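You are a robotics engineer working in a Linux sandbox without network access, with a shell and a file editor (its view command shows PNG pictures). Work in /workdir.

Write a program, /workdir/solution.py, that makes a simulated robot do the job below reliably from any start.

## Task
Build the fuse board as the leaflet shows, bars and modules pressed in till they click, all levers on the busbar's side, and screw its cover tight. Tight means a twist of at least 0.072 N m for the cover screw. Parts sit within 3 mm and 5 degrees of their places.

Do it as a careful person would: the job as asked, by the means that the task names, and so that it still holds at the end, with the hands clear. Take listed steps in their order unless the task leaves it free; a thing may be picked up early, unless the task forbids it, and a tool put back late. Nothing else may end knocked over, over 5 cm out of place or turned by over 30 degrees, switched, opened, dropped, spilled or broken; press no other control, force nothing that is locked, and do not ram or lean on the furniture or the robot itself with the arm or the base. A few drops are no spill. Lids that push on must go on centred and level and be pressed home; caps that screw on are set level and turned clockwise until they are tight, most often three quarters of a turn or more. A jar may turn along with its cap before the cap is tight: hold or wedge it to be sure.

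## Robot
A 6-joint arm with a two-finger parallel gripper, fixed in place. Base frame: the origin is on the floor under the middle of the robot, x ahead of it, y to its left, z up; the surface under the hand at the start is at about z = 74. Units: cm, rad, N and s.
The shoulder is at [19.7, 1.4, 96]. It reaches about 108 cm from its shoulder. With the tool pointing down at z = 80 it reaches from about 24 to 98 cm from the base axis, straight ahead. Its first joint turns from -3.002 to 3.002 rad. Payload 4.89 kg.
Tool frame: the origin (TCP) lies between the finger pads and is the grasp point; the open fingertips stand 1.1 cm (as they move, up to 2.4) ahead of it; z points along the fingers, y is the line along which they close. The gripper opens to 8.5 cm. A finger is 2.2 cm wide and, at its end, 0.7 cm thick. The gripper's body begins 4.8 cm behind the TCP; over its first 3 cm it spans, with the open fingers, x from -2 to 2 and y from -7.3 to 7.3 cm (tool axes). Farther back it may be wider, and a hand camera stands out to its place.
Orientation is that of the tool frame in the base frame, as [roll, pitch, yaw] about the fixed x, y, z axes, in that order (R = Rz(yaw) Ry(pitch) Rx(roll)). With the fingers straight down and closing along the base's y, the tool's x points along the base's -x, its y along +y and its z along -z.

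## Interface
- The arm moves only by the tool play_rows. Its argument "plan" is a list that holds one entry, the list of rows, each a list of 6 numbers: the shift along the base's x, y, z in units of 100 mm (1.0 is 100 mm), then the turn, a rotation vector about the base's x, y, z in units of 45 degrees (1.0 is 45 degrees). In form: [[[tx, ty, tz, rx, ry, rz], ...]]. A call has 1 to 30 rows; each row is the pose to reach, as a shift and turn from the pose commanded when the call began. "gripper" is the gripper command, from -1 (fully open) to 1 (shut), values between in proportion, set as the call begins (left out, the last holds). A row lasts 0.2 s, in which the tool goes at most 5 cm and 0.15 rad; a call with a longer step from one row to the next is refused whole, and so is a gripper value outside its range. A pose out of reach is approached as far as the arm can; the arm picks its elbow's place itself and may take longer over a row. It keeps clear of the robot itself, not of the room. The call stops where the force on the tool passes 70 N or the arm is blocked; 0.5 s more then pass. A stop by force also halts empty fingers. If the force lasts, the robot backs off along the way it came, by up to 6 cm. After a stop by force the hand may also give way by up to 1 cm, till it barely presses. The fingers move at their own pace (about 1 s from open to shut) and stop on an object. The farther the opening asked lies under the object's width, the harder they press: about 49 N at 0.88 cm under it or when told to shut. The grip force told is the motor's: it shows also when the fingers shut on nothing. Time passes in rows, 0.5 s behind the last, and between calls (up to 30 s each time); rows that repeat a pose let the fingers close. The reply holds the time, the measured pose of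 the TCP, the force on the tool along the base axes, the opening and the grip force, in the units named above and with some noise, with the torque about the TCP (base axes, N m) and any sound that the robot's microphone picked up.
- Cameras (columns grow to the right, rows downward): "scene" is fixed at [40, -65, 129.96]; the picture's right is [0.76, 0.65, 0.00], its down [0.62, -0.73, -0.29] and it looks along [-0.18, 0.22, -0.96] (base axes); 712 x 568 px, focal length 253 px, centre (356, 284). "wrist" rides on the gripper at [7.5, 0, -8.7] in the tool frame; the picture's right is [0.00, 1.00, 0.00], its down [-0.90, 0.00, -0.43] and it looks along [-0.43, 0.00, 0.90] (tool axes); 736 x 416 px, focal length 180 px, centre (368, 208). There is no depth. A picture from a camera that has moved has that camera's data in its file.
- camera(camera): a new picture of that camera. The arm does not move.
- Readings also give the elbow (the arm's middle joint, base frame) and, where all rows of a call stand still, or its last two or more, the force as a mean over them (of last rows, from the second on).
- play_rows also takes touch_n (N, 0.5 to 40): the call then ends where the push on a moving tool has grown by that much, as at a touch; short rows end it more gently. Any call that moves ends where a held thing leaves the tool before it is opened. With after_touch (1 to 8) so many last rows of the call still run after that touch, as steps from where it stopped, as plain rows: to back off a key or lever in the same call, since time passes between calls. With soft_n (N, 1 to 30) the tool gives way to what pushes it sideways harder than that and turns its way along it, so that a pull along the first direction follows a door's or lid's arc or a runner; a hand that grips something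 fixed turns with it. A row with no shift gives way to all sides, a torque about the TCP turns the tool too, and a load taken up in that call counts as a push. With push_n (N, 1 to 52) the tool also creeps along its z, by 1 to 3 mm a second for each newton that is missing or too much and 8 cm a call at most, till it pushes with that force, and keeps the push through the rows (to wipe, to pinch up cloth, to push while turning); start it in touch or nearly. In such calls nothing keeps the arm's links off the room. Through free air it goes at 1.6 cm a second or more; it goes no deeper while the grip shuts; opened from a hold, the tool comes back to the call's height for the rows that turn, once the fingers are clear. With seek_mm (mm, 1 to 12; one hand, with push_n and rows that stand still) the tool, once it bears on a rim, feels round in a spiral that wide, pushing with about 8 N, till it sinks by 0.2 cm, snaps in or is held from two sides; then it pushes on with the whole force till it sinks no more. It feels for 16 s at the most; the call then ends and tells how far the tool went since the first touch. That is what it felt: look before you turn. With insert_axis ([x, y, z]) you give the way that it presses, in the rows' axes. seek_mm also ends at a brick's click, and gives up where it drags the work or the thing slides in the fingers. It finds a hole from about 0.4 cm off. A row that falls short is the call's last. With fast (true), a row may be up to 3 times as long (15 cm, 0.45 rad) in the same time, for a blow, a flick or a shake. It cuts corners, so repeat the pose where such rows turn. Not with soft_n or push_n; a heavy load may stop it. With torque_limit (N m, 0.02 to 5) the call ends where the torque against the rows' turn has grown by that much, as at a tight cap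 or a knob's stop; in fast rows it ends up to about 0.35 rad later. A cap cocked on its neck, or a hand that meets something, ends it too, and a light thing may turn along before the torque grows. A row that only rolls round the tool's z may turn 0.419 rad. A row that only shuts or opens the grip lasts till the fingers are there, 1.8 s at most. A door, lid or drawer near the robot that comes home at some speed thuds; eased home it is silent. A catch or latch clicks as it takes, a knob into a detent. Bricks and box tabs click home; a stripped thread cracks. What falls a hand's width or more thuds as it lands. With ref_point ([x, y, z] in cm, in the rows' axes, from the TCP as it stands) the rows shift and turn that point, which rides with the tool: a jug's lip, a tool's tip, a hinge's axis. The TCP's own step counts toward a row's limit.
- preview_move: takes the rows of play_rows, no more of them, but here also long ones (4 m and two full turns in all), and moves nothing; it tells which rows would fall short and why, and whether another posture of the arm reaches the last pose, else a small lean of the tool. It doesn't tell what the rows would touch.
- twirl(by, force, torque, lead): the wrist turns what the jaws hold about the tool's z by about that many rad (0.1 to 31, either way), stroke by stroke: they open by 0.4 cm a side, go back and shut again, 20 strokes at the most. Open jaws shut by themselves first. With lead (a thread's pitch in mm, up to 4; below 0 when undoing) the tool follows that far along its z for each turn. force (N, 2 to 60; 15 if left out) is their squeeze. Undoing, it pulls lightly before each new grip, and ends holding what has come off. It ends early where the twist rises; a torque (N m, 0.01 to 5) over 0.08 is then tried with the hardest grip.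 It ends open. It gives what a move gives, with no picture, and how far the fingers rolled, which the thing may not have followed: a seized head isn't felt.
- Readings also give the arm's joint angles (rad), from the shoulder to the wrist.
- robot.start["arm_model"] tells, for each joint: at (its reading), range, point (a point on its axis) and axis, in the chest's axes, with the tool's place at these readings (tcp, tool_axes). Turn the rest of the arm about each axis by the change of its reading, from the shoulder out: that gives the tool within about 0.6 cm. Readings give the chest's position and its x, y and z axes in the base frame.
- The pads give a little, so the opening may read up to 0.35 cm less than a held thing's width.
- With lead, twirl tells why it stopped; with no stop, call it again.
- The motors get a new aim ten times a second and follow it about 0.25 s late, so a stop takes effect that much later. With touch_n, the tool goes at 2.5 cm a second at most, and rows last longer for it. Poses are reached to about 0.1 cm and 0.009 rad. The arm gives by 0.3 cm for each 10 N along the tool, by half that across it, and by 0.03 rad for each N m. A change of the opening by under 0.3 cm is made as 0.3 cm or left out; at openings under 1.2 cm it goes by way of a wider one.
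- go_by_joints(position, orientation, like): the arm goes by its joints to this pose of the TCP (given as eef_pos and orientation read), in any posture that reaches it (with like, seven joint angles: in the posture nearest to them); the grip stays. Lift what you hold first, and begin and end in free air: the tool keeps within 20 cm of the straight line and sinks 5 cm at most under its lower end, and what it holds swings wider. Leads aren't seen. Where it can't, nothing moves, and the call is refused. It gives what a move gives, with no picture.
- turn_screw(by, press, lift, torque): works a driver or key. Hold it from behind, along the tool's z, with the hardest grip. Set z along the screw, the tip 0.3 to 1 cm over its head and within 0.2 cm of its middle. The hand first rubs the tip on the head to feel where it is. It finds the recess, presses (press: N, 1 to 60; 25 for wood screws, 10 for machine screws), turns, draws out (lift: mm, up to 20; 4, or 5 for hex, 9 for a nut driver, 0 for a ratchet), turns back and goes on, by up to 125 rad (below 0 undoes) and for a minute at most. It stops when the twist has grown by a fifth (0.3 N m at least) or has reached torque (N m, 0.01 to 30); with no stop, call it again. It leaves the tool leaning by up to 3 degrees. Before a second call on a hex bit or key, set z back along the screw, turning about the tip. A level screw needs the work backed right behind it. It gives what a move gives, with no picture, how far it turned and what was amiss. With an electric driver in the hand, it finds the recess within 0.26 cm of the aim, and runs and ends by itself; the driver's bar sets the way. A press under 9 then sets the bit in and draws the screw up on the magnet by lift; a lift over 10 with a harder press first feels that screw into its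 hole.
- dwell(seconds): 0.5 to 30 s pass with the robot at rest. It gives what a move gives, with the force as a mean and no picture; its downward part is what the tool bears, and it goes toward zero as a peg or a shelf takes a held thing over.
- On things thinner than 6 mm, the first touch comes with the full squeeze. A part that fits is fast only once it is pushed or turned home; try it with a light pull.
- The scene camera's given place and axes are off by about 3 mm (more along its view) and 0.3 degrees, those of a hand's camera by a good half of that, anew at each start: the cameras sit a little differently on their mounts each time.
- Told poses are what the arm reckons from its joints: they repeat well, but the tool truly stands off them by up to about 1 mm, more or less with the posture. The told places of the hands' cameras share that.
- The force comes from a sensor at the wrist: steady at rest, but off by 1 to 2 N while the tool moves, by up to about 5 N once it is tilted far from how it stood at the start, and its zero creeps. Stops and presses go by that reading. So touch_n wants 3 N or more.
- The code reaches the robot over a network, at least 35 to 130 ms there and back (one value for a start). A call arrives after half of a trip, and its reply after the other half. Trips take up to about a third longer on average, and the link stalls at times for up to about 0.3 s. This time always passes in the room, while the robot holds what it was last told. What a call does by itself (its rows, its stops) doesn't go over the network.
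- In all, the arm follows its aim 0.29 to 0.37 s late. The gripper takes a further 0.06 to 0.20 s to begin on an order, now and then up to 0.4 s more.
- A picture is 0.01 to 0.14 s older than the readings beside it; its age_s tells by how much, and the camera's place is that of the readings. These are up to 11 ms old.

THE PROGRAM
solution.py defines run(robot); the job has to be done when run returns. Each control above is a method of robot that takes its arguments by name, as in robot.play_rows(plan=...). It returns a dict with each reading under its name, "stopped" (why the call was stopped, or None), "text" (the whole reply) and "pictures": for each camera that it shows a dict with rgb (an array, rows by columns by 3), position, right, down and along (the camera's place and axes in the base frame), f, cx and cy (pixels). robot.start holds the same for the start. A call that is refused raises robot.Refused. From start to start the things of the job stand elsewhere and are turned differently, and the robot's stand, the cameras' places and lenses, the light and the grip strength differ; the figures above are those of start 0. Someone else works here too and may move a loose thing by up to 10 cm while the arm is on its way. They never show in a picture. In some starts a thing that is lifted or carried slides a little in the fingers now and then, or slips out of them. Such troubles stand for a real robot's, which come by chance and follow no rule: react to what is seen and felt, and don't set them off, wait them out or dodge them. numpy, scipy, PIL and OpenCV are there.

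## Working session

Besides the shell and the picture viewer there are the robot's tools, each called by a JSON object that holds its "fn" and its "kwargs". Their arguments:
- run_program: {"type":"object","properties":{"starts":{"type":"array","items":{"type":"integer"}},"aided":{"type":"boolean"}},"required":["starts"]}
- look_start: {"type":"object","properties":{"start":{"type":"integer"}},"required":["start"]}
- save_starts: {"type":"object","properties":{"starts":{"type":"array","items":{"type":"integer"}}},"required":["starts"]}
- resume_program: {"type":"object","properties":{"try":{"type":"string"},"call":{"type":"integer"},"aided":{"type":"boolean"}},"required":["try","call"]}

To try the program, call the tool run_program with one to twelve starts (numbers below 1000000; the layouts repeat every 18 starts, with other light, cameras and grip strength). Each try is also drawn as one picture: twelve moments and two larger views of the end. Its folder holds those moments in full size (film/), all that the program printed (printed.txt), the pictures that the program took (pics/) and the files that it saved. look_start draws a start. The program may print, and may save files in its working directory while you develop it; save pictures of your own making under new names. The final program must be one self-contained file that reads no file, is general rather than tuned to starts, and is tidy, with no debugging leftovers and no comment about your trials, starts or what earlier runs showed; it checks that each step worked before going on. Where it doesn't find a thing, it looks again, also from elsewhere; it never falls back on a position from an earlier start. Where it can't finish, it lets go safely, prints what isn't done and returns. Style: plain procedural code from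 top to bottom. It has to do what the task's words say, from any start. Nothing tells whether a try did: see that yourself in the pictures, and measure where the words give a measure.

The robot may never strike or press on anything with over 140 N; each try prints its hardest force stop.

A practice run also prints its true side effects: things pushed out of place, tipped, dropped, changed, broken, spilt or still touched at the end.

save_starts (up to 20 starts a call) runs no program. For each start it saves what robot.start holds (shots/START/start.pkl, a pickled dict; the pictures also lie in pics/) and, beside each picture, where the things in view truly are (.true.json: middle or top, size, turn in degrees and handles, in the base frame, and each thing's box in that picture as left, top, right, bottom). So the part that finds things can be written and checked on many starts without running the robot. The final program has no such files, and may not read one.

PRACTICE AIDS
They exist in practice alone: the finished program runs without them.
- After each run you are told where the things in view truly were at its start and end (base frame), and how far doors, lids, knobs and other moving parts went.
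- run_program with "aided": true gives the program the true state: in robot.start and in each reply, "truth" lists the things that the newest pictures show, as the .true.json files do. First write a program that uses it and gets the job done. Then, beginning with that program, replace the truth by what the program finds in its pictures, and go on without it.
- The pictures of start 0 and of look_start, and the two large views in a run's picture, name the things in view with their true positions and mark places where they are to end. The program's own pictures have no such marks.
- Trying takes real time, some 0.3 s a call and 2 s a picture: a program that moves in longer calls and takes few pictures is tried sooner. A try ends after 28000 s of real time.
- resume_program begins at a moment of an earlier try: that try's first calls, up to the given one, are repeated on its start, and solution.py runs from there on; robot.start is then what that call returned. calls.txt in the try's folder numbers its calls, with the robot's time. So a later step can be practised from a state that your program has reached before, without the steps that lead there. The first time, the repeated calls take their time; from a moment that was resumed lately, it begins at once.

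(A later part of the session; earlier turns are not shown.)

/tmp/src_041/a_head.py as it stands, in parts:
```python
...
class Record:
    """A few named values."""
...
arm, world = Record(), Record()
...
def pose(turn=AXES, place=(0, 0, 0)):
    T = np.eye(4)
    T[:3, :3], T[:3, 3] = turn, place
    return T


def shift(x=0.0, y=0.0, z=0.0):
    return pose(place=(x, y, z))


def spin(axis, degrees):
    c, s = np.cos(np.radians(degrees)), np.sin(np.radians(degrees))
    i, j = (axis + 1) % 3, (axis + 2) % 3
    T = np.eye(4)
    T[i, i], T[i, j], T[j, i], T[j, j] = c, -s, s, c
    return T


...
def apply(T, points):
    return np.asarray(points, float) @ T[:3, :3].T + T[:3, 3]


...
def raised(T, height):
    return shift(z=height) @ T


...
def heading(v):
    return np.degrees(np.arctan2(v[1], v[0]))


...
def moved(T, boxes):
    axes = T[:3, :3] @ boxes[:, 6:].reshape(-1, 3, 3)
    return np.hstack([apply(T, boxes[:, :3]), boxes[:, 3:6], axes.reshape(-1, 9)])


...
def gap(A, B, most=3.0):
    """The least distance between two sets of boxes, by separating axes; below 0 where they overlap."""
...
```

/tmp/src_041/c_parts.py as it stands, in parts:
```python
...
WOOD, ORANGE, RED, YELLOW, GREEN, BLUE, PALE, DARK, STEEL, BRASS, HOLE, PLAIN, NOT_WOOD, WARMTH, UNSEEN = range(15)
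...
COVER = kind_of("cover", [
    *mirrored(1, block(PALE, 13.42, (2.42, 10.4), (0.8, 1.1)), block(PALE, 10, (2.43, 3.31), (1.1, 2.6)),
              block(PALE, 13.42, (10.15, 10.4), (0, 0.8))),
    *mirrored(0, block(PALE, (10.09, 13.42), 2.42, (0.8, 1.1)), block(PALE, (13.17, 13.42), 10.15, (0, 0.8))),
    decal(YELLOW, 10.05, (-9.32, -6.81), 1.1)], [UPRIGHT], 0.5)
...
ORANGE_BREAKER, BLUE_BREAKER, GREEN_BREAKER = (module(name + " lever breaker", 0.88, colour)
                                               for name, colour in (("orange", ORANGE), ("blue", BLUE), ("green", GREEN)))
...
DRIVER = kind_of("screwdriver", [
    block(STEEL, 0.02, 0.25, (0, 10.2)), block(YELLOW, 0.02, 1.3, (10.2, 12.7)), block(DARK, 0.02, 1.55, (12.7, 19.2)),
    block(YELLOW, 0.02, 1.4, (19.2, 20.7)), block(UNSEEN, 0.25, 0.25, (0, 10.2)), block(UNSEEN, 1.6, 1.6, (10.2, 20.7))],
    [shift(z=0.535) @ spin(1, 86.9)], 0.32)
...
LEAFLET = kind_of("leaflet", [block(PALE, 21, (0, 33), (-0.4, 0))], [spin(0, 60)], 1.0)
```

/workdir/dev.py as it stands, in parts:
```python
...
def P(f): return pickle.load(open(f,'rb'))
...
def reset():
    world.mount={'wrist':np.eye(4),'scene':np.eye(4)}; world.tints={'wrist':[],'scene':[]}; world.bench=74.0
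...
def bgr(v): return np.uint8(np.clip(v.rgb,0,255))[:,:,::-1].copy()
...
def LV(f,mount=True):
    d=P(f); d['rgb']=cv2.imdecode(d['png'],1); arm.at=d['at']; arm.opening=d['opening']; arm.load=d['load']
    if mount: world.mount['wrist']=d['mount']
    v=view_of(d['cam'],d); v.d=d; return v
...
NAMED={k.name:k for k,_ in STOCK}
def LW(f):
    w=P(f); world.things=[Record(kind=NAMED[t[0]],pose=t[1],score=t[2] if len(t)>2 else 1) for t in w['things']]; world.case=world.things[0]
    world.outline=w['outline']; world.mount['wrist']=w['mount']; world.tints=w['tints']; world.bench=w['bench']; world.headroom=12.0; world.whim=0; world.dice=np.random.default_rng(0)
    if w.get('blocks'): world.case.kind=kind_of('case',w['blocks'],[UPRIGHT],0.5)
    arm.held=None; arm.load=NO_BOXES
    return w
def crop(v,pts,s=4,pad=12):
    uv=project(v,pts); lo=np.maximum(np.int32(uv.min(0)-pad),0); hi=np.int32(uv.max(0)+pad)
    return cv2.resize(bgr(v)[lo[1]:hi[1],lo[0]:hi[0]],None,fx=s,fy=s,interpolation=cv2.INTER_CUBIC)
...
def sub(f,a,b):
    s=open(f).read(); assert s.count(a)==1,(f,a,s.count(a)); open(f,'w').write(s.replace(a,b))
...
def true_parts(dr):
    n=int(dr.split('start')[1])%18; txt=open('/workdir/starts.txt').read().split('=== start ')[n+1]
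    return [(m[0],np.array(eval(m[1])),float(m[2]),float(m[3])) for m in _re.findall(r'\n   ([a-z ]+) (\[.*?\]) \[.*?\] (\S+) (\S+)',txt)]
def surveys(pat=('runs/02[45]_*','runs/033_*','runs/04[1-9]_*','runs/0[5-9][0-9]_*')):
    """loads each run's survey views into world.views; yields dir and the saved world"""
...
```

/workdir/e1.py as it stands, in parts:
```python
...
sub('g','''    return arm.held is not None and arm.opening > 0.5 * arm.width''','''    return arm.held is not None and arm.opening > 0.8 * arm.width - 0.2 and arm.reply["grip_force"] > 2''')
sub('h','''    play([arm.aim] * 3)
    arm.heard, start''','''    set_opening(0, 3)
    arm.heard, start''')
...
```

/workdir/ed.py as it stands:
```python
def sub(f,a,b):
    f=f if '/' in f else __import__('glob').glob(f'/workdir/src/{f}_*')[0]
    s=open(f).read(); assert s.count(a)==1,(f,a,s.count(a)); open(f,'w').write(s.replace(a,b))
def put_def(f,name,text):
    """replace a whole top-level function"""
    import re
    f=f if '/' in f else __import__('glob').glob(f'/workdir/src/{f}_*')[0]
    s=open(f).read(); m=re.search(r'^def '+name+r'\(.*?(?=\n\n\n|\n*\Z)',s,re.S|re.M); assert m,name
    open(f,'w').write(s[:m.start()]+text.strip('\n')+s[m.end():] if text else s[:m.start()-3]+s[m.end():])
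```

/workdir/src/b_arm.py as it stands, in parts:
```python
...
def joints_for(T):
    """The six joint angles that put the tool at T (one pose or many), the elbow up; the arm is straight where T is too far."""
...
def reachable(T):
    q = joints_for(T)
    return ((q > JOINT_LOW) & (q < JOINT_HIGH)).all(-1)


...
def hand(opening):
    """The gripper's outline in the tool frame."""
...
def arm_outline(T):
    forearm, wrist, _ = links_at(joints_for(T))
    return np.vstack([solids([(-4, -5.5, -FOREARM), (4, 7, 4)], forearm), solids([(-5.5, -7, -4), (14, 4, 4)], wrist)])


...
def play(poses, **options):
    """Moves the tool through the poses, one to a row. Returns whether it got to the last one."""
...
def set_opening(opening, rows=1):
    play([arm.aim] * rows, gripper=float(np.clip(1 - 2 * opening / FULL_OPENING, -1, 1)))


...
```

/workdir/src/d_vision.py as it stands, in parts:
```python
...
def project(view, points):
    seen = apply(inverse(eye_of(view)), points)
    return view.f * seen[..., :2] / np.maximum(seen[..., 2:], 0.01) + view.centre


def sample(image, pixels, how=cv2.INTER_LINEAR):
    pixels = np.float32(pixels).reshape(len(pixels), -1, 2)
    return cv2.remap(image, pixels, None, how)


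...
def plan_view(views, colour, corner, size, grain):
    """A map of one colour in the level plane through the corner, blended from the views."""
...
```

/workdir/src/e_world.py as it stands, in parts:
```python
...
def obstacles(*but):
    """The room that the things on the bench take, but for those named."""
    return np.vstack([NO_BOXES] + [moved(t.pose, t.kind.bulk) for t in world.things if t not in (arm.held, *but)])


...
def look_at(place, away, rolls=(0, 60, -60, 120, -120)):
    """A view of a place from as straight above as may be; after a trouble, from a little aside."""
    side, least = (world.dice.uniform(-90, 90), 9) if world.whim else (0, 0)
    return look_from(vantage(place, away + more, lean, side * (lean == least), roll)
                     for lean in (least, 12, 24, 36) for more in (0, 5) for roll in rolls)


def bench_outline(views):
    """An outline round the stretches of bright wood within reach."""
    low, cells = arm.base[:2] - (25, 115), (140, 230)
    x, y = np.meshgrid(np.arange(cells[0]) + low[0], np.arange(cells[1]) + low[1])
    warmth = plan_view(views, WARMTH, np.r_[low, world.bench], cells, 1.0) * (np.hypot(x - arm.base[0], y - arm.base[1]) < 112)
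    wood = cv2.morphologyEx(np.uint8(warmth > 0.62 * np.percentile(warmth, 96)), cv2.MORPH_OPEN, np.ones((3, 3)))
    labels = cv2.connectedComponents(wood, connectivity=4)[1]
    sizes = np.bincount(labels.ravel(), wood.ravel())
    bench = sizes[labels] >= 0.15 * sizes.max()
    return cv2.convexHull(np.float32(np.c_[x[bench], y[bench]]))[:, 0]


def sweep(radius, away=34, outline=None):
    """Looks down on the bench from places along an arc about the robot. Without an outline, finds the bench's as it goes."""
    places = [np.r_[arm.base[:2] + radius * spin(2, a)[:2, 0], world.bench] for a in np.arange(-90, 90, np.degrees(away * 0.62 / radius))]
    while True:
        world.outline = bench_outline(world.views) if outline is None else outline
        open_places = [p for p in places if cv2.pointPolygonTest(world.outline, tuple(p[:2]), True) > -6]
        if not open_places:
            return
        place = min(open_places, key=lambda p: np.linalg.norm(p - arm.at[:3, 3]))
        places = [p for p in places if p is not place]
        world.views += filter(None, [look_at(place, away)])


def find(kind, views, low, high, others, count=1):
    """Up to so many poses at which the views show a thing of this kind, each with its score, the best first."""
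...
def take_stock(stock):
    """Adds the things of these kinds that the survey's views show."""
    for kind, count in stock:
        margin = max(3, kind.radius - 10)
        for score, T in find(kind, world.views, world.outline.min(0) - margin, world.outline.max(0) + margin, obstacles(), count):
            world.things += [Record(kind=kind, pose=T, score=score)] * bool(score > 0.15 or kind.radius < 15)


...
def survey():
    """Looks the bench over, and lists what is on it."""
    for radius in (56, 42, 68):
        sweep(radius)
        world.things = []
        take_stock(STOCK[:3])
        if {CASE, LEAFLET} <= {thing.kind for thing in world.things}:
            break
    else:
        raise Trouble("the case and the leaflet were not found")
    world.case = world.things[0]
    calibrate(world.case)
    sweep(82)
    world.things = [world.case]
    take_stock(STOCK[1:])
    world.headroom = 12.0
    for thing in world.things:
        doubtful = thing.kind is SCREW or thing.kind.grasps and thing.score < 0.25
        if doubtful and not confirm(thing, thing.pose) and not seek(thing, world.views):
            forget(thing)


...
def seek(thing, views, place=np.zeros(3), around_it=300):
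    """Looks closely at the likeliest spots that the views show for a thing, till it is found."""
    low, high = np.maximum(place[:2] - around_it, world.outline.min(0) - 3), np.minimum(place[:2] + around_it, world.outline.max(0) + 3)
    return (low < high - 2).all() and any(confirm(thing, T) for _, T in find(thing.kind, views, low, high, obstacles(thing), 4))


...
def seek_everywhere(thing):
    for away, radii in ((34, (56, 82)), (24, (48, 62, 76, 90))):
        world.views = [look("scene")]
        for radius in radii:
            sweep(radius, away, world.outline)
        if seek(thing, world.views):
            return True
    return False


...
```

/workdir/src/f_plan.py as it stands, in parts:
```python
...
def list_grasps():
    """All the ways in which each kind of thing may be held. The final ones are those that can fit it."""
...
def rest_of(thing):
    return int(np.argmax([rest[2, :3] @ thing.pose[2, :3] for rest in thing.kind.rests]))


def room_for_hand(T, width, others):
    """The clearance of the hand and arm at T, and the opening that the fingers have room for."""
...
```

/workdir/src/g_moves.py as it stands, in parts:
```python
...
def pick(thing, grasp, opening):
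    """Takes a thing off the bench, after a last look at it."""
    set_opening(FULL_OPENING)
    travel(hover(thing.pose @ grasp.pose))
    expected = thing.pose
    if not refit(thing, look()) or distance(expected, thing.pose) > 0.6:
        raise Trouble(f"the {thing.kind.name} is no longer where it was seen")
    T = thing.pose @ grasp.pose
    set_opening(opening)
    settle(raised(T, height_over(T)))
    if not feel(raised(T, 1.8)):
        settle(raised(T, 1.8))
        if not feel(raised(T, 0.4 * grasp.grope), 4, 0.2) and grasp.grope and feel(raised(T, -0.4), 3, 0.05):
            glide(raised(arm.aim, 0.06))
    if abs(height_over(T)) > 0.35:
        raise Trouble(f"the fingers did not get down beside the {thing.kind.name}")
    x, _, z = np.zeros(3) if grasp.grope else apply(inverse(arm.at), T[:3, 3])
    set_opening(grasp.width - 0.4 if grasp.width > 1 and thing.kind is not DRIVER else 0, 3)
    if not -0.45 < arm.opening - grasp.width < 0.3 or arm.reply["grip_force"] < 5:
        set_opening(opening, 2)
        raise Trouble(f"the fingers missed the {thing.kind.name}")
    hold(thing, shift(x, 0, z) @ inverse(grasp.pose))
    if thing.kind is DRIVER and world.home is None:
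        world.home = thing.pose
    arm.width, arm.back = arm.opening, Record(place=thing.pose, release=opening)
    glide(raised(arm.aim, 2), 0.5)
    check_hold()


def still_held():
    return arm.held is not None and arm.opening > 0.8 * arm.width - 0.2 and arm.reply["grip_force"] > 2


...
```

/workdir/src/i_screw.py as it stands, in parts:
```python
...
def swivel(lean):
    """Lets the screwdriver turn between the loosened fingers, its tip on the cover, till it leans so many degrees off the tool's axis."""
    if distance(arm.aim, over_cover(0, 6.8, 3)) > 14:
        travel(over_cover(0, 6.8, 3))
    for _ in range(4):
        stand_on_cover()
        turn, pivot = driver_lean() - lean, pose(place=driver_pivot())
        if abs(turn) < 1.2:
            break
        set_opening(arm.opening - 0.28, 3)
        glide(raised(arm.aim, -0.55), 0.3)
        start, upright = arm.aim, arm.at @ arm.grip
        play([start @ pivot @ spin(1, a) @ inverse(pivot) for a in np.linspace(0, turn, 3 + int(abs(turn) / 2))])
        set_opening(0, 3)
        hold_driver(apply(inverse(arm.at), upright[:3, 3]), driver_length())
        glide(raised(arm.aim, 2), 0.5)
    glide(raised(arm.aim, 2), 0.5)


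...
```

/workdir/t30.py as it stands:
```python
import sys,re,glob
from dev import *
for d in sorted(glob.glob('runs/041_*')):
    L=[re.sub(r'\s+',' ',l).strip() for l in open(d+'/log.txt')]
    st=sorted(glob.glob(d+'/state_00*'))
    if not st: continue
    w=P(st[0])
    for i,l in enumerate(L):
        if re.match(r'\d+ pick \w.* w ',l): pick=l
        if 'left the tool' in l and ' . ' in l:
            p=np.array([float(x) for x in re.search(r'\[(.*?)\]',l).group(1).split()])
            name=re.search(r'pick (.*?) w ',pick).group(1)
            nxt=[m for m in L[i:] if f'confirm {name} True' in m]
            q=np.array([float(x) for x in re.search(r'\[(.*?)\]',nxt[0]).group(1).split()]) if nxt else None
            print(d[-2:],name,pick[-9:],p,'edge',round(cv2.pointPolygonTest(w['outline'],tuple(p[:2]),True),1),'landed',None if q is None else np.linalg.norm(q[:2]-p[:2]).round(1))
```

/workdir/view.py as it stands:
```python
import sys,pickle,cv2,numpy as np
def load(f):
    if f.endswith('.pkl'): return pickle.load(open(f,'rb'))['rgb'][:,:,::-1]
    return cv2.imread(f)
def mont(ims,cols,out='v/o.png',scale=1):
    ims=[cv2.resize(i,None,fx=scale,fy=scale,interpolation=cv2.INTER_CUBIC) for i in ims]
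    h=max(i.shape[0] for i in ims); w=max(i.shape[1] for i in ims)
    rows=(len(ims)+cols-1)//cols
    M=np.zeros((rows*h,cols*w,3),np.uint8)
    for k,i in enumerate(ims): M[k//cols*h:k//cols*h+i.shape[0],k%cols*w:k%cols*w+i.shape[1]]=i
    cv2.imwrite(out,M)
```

```bash
cd /workdir; sed -i 's/runs\/041_\*/runs\/042_*/' t30.py; python t30.py; cat > t32.py <<'E'
from dev import *
list_grasps()
d='runs/042_start96'; LW(sorted(glob.glob(d+'/state_*'))[-1]); v=LV(d+'/view_097.pkl')
s=P('shots/6/start.pkl'); arm.base=np.array(s['chest position'])+6*np.array(s['chest axes'][0]); print(arm.base)
world.things=[Record(kind=NAMED[k],pose=p) for k,p in v.d['things']]
t=[t for t in world.things if t.kind is BLUE_BREAKER][0]; print(t.pose.round(2))
for g in t.kind.grasps:
    if g.rests[rest_of(t)]:
        T=t.pose@g.pose; q=joints_for(T); 
        if q[2]>0.1: print(g.width,(-T[:3,2]).round(2),q.round(2),reachable(T),reachable(raised(T,12)),np.round(room_for_hand(T,g.width,obstacles(t)),1))
E
python t32.py
```

```text
00 earth leakage switch grip 35.9 [ 42.22 -59.8   93.18] edge 18.7 landed 1.2
00 blue lever breaker grip 31.9 [ 50.09 -60.13  93.11] edge 24.5 landed 11.0
00 blue lever breaker grip 31.4 [ 43.56 -70.36  91.42] edge 27.0 landed 19.9
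91 earth bar grip 59.5 [ 34.97 -38.77  80.06] edge 9.0 landed None
92 earth bar grip 33.1 [ 34.68 -57.77  88.99] edge 17.3 landed 7.3
92 main switch grip 33.7 [ 38.72 -40.63  88.66] edge 8.0 landed 5.4
92 main switch grip 32.7 [ 39.35 -39.34  89.15] edge 7.6 landed 4.0
93 busbar grip 22.3 [ 47.74 -49.65  88.97] edge 11.2 landed 2.4
96 busbar grip 23.9 [ 41.47 -41.89  89.23] edge 10.8 landed 0.9
96 earth bar grip 29.7 [ 28.86 -52.59  88.6 ] edge 9.3 landed 2.4
96 blue lever breaker grip 29.4 [ 41.34 -78.71  93.24] edge 25.6 landed 17.7
[ 6.    0.   96.02]
[[-0.000e+00 -1.000e+00 -6.000e-02  5.503e+01]
 [ 0.000e+00 -6.000e-02  1.000e+00 -8.990e+01]
 [-1.000e+00  0.000e+00  0.000e+00  7.488e+01]
 [ 0.000e+00  0.000e+00  0.000e+00  1.000e+00]]
4.44 [-0.01  0.26  0.97] [-1.16  1.38  0.36  1.99  1.66 -2.8 ] True False [-1.2  5.3]
4.44 [-0.01  0.26  0.97] [-1.16  1.38  0.36  1.99  1.66  0.34] True False [-1.2  5.3]
4.44 [-0.03  0.5   0.87] [-1.13  1.25  0.76  2.5   1.76 -2.81] True True [-2.3  5.3]
4.44 [-0.03  0.5   0.87] [-1.13  1.25  0.76  2.5   1.76  0.33] True True [-2.3  5.3]
4.44 [-0.04  0.71  0.71] [-1.11  1.26  0.92  2.92  1.85 -2.85] True True [-2.2  5.3]
4.44 [-0.04  0.71  0.71] [-1.11  1.26  0.92  2.92  1.85  0.29] True True [-2.2  5.3]
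4.44 [-0.05  0.86  0.5 ] [-1.09  1.35  0.93  3.28  1.94 -2.92] True True [-5.3  5.3]
4.68 [-0.86 -0.05  0.5 ] [-1.46  1.61  0.15  1.84  0.53  1.67] False True [-3.2  5.6]
```

```bash
cd /workdir; cat >> t32.py <<'E'
g=[g for g in t.kind.grasps if g.rests[rest_of(t)] and g.width==4.44 and abs(-(t.pose@g.pose)[2,2]-0.87)<.02 and (t.pose@g.pose)[1,2]<0]
for g in g:
    T=t.pose@g.pose
    print([(o.kind.name,round(gap(moved(T,hand(4.44)),moved(o.pose,o.kind.bulk)),1),round(gap(arm_outline(T),moved(o.pose,o.kind.bulk)),1)) for o in world.things if o is not t and gap(np.vstack([moved(T,hand(4.44)),arm_outline(T)]),moved(o.pose,o.kind.bulk))<2])
print([(o.kind.name,o.pose[:3,3].round(1)) for o in world.things if o.kind is LEAFLET])
a=bgr(v)
d='runs/042_start93'; LW(sorted(glob.glob(d+'/state_*'))[0]); print(world.outline.round().tolist())
vs=[LV(f) for f in sorted(glob.glob(d+'/view_*'))[:16]]
p=np.array([[73.1,-14.1,75.7]]); b=max(vs,key=lambda v:sample(v.weight,project(v,p))[0,0]); print([(o.kind.name,o.pose[:3,3].round(1)) for o in world.things if np.linalg.norm(o.pose[:3,3]-p[0])<20])
c=crop(b,p,3,45)
p=np.array([[33,-99,74.]]); b=max(vs,key=lambda v:sample(v.weight,project(v,p))[0,0]); e=crop(b,p,2,70)
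mont([a,c,e],3)
E
python t32.py | tail -6
```

```text
4.68 [-0.86 -0.05  0.5 ] [-1.46  1.61  0.15  1.84  0.53  1.67] False True [-3.2  5.6]
[('leaflet', np.float64(-2.3), 3.0)]
[('case', np.float64(0.5), 3.0), ('leaflet', np.float64(-2.3), 3.0)]
[('leaflet', array([ 68.3, -60.7,  74.2]))]
[[77.0, -83.0], [67.0, -25.0], [63.0, -21.0], [61.0, -21.0], [10.0, -71.0], [9.0, -73.0], [9.0, -75.0], [39.0, -106.0], [42.0, -106.0], [52.0, -102.0], [60.0, -98.0], [65.0, -95.0], [71.0, -91.0], [75.0, -88.0], [77.0, -86.0]]
[('cable entry', array([ 66.3, -22.4,  74. ]))]
```

View /workdir/v/o.png

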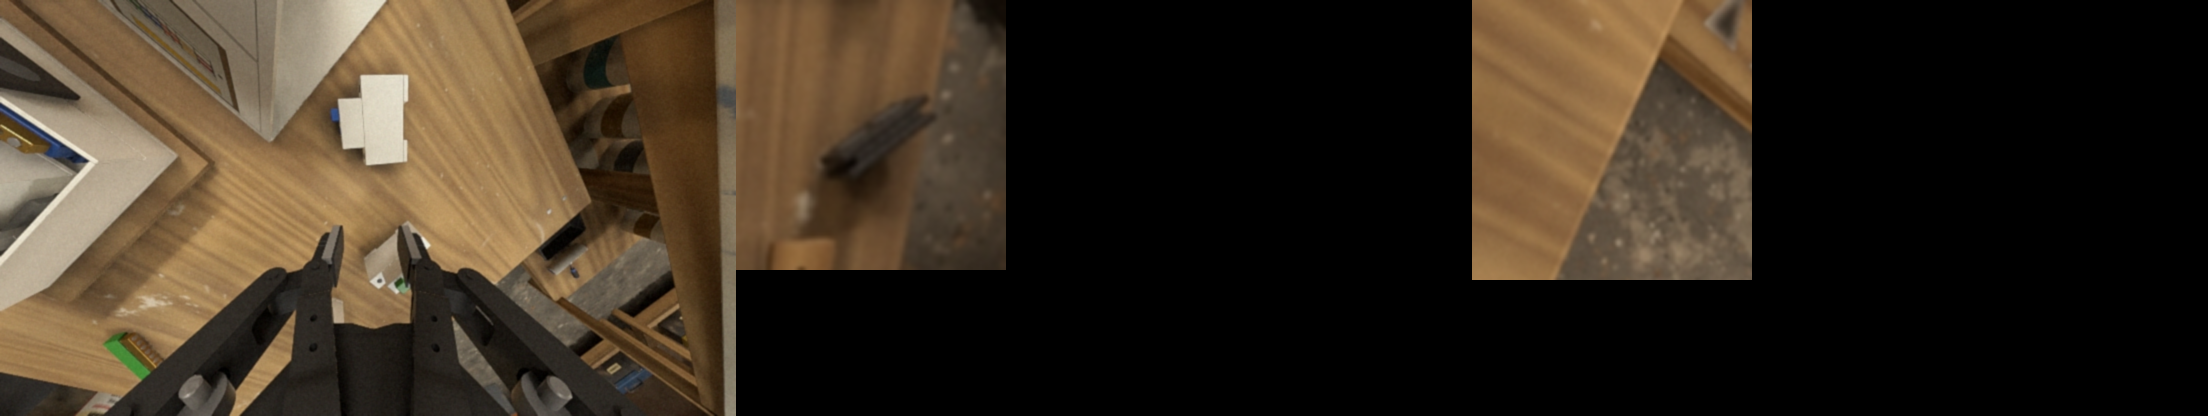

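```bash
cd /workdir; cat > t33.py <<'E'
from dev import *
import os
out={}
for dr,w in surveys(('runs/033_*','runs/04[1-9]_*')):
    low, cells = arm.base[:2] - (25, 115), (140, 230)
    tp=np.array([p[1][:2] for p in true_parts(dr)])
    print(dr[5:],len(world.views),'worst part inside',round(min(cv2.pointPolygonTest(w['outline'],tuple(map(float,p)),True) for p in tp),1),'area',int(cv2.contourArea(w['outline'])),end=' | ')
    if dr[-2:] in('93','95','90','75'):
        ims=[]
        for v in world.views: v.shades+= [np.uint8(np.clip(v.rgb[...,k],0,255)) for k in (2,1,0)]
        im=np.uint8(255*np.dstack([plan_view(world.views,len(v.shades)-3+k,np.r_[low,74],(280,460),.5) for k in range(3)]))
        cv2.polylines(im,[np.int32((w['outline']-low)*2)],True,(255,0,255),1); out[dr]=im[:330]
mont(list(out.values()),4)
E
python t33.py
```

```text
dir/runs/033_start54 15 worst part inside 2.4 area 6706 | dir/runs/033_start58 14 worst part inside 5.3 area 7209 | dir/runs/033_start61 15 worst part inside 6.1 area 8230 | dir/runs/033_start65 14 worst part inside 5.0 area 7211 | dir/runs/041_start72 12 worst part inside 2.4 area 6674 | dir/runs/041_start73 16 worst part inside 0.5 area 7519 | dir/runs/041_start74 15 worst part inside 2.4 area 7150 | dir/runs/041_start75 13 worst part inside -3.6 area 4990 | dir/runs/041_start76 15 worst part inside 5.3 area 7231 | dir/runs/041_start77 14 worst part inside 7.6 area 7293 | dir/runs/041_start78 17 worst part inside 4.9 area 7352 | dir/runs/041_start79 18 worst part inside 2.0 area 6353 | dir/runs/041_start80 16 worst part inside 5.9 area 7319 | dir/runs/041_start81 13 worst part inside 0.1 area 7004 | dir/runs/041_start82 14 worst part inside 1.4 area 6756 | dir/runs/041_start83 15 worst part inside 5.0 area 7218 | dir/runs/042_start100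 14 worst part inside 1.1 area 6727 | dir/runs/042_start101 15 worst part inside 5.0 area 7209 | dir/runs/042_start90 12 worst part inside 2.4 area 6682 | dir/runs/042_start91 15 worst part inside 0.5 area 7643 | dir/runs/042_start92 16 worst part inside -0.8 area 5760 | dir/runs/042_start93 11 worst part inside -31.2 area 3353 | dir/runs/042_start94 15 worst part inside 5.3 area 7248 | dir/runs/042_start95 14 worst part inside 7.6 area 7085 | dir/runs/042_start96 15 worst part inside 5.0 area 7302 | dir/runs/042_start97 14 worst part inside 5.7 area 7880 | dir/runs/042_start98 15 worst part inside 6.0 area 7299 | dir/runs/042_start99 15 worst part inside 1.5 area 7193 | 
```

View /workdir/v/o.png

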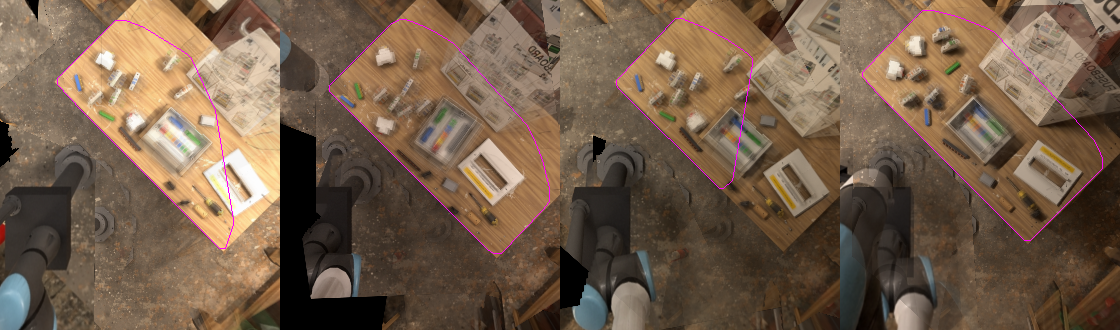

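```bash
cd /workdir; cat > e3.py <<'E'
from ed import *
put_def('e','bench_outline','''
def bench_outline(views):
    """The rectangle of the bench's size with the most wood just inside its front and side edges, and the least just outside them."""
    length, depth, half, fits = 120, 60, 130, []
    wood = np.sqrt(plan_view(views, WARMTH, np.r_[arm.base[:2] - half, world.bench], (2 * half, 2 * half), 1.0))
    for yaw in np.arange(-100, 100, 0.5):
        frame = spin(2, yaw) @ shift(15, -half)
        turned = cv2.warpAffine(wood, (shift(half, half) @ frame)[:2, [0, 1, 3]], (100, 2 * half), flags=cv2.WARP_INVERSE_MAP | cv2.INTER_LINEAR)
        front, side = (cv2.boxFilter(cv2.Sobel(turned, -1, *way, ksize=5), -1, size, anchor=(0, 0), normalize=False)
                       for way, size in (((1, 0), (1, length)), ((0, 1), (30, 1))))
        score = (front + side)[:-length] - side[length:]
        y, x = np.unravel_index(score.argmax(), score.shape)
        fits.append((score.max(), pose(place=arm.base) @ frame @ shift(x, y)))
    corners = apply(max(fits, key=lambda f: f[0])[1], [(0, 0, 0), (depth, 0, 0), (depth, length, 0), (0, length, 0)])
    return np.float32(corners[:, :2])
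''')
E
python e3.py; cat > t33.py <<'E'
from dev import *
out={}
for dr,w in surveys(('runs/02[45]_*','runs/033_*','runs/04[1-9]_*')):
    low = arm.base[:2] - (25, 135)
    tp=np.array([p[1][:2] for p in true_parts(dr)]); t0=time.time()
    o0=bench_outline(world.views[:2]); t0=time.time()-t0; o=bench_outline(world.views); o1=bench_outline(world.views[:4])
    print(int(dr.split('start')[1])%18,o[0].round(),round(heading(o[1]-o[0])),'d',abs(o-o0).max().round(),abs(o-o1).max().round(),'in',round(min(cv2.pointPolygonTest(o,tuple(map(float,p)),True) for p in tp),1),end=' | ')
    if dr[-2:] in('93','95','79','75'):
        for v in world.views: v.shades+= [np.uint8(np.clip(v.rgb[...,k],0,255)) for k in (2,1,0)]
        im=np.uint8(255*np.dstack([plan_view(world.views,len(v.shades)-3+k,np.r_[low,74],(320,340),.5) for k in range(3)]))
        cv2.polylines(im,[np.int32((o-low)*2)],True,(255,0,255),1); out[dr]=im
print(t0); mont(list(out.values()),4)
E
python t33.py
```

```text
6 [ -7. -74.] -45 d 0.0 1.0 in 5.8 | 9 [  1. -67.] -45 d 1.0 0.0 in 1.3 | 10 [  1. -74.] -45 d 2.0 1.0 in 1.2 | 12 [  0. -74.] -44 d 1.0 0.0 in 5.3 | 13 [ 11. -36.] -44 d 2.0 2.0 in 3.3 | 15 [  1. -60.] -45 d 0.0 0.0 in 2.4 | 16 [ -6. -67.] -45 d 2.0 0.0 in 2.4 | 17 [-10. -71.] -46 d 0.0 0.0 in 2.4 | 0 [  4. -70.] -45 d 1.0 1.0 in 3.2 | 4 [  4. -64.] -44 d 2.0 1.0 in 5.3 | 7 [ -2. -57.] -45 d 1.0 1.0 in 5.6 | 11 [  5. -64.] -45 d 1.0 1.0 in 4.9 | 0 [  4. -70.] -45 d 0.0 0.0 in 3.2 | 1 [  1. -61.] -44 d 1.0 1.0 in 0.4 | 2 [  5. -64.] -45 d 1.0 1.0 in 2.2 | 3 [  7. -74.] -45 d 1.0 1.0 in 4.4 | 4 [  4. -64.] -44 d 2.0 1.0 in 5.3 | 5 [-10. -77.] -45 d 0.0 0.0 in 8.5 | 6 [ -7. -74.] -46 d 0.0 0.0 in 4.6 | 7 [ -3. -57.] -44 d 0.0 0.0 in 5.9 | 8 [  1. -67.] -45 d 1.0 1.0 in 5.8 | 9 [  1. -67.] -45 d 1.0 1.0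 in 1.3 | 10 [  1. -75.] -44 d 1.0 1.0 in 1.2 | 11 [  3. -63.] -46 d 1.0 1.0 in 5.6 | 10 [  0. -74.] -46 d 1.0 1.0 in 1.2 | 11 [  5. -64.] -45 d 1.0 1.0 in 4.9 | 0 [  5. -71.] -45 d 0.0 0.0 in 2.2 | 1 [  1. -60.] -45 d 0.0 0.0 in 0.4 | 2 [  3. -63.] -46 d 1.0 1.0 in 3.1 | 3 [  7. -74.] -45 d 1.0 0.0 in 4.4 | 4 [  3. -63.] -46 d 1.0 1.0 in 6.0 | 5 [-10. -78.] -45 d 1.0 1.0 in 7.5 | 6 [ -6. -74.] -45 d 2.0 2.0 in 4.8 | 7 [ -2. -57.] -45 d 1.0 0.0 in 5.6 | 8 [ -0. -66.] -46 d 1.0 1.0 in 6.8 | 9 [ -0. -66.] -46 d 1.0 0.0 in 2.0 | 0.09485483169555664
```

View /workdir/v/o.png

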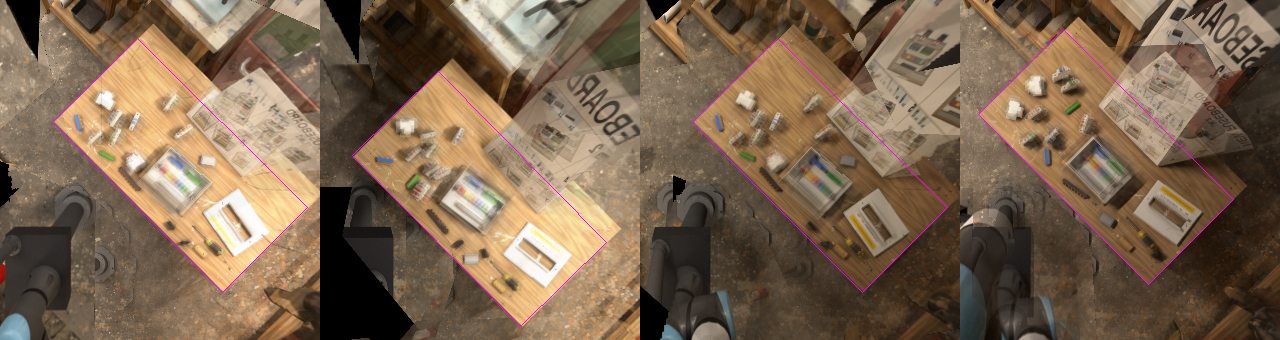

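```bash
cd /workdir; cat > e4.py <<'E'
from ed import *
sub('e','length, depth, half, fits = 120, 60, 130, []','length, depth, half, fits = 120, 70, 130, []')
put_def('e','sweep','''
def bench_bounds(margin):
    """Two corners that span the bench, as far as the arm reaches, and a margin."""
    return np.maximum(world.outline.min(0), arm.base[:2] - 108) - margin, np.minimum(world.outline.max(0), arm.base[:2] + 108) + margin


def sweep(radius, away=34):
    """Looks down on the bench from places along an arc about the robot."""
    places = [np.r_[arm.base[:2] + radius * spin(2, a)[:2, 0], world.bench] for a in np.arange(-90, 90, np.degrees(away * 0.62 / radius))]
    places = [p for p in places if cv2.pointPolygonTest(world.outline, tuple(p[:2]), True) > -6]
    if places and np.linalg.norm(places[-1] - arm.at[:3, 3]) < np.linalg.norm(places[0] - arm.at[:3, 3]):
        places.reverse()
    world.views += filter(None, [look_at(place, away) for place in places])
''')
sub('e','''        margin = max(3, kind.radius - 10)
        for score, T in find(kind, world.views, world.outline.min(0) - margin, world.outline.max(0) + margin, obstacles(), count):''',
'''        for score, T in find(kind, world.views, *bench_bounds(max(3, kind.radius - 10)), obstacles(), count):''')
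sub('e','''        sweep(radius)
        world.things = []''','''        world.outline = bench_outline(world.views)
        sweep(radius)
        world.things = []''')
sub('e','''    sweep(82)
''','''    sweep(82)
    world.outline = bench_outline(world.views)
''')
sub('e','''    low, high = np.maximum(place[:2] - around_it, world.outline.min(0) - 3), np.minimum(place[:2] + around_it, world.outline.max(0) + 3)''',
'''    low, high = np.clip([place[:2] - around_it, place[:2] + around_it], *bench_bounds(3))''')
sub('e','sweep(radius, away, world.outline)','sweep(radius, away)')
sub('g','''    set_opening(grasp.width - 0.4 if grasp.width > 1 and thing.kind is not DRIVER else 0, 3)
    if not -0.45 < arm.opening - grasp.width < 0.3 or arm.reply["grip_force"] < 5:''','''    set_opening(0, 3)
    if not -0.45 < arm.opening - grasp.width < 0.25:''')
sub('g',''' - 0.2 and arm.reply["grip_force"] > 2''',''' - 0.2''')
sub('h','''    set_opening(0, 3)
    arm.heard, start''','''    play([arm.aim] * 3)
    arm.heard, start''')
E
python e4.py
cat > drops.py <<'E'
from dev import *
import os
def drops():
    for f in sorted(glob.glob('/workdir/runs/042_*/drop_*.pkl')):
        d=P(f); d['dir']=os.path.dirname(f); d['name']=f.split('start')[1].replace('/drop_','.')[:-4]; d['state']=f.replace('drop_','dstate_'); yield d
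def load(d):
    reset(); LW(d['state']); s=P(f"/workdir/shots/{int(d['dir'].split('start')[1])%18}/start.pkl"); arm.base=np.array(s['chest position'])+6*np.array(s['chest axes'][0])
    return [[LV(f"{d['dir']}/view_{n:03d}.pkl") for n in d[k]] for k in ('before','after','close')]
E
cat > t34.py <<'E'
from drops import *
ims=[]
for d in drops():
    b,a,c=load(d); k=NAMED[d['kind']]
    p=np.array(d['truth']['centre']) if d['truth'] else apply(d['at'],k.middle)*(1,1,0)+(0,0,82)
    v=c[0]; u=np.int32(project(v,p[None])[0]); r=75 if k is not COVER else 130
    im=cv2.getRectSubPix(bgr(v),(2*r,2*r),tuple(map(float,u))); im=cv2.resize(im,(240,240),interpolation=cv2.INTER_CUBIC); cv2.putText(im,d['name']+d['kind'][:9],(2,12),0,.45,(255,0,255)); ims.append(im)
mont(ims,7)
E
python t34.py
```

```text
(no output)
```

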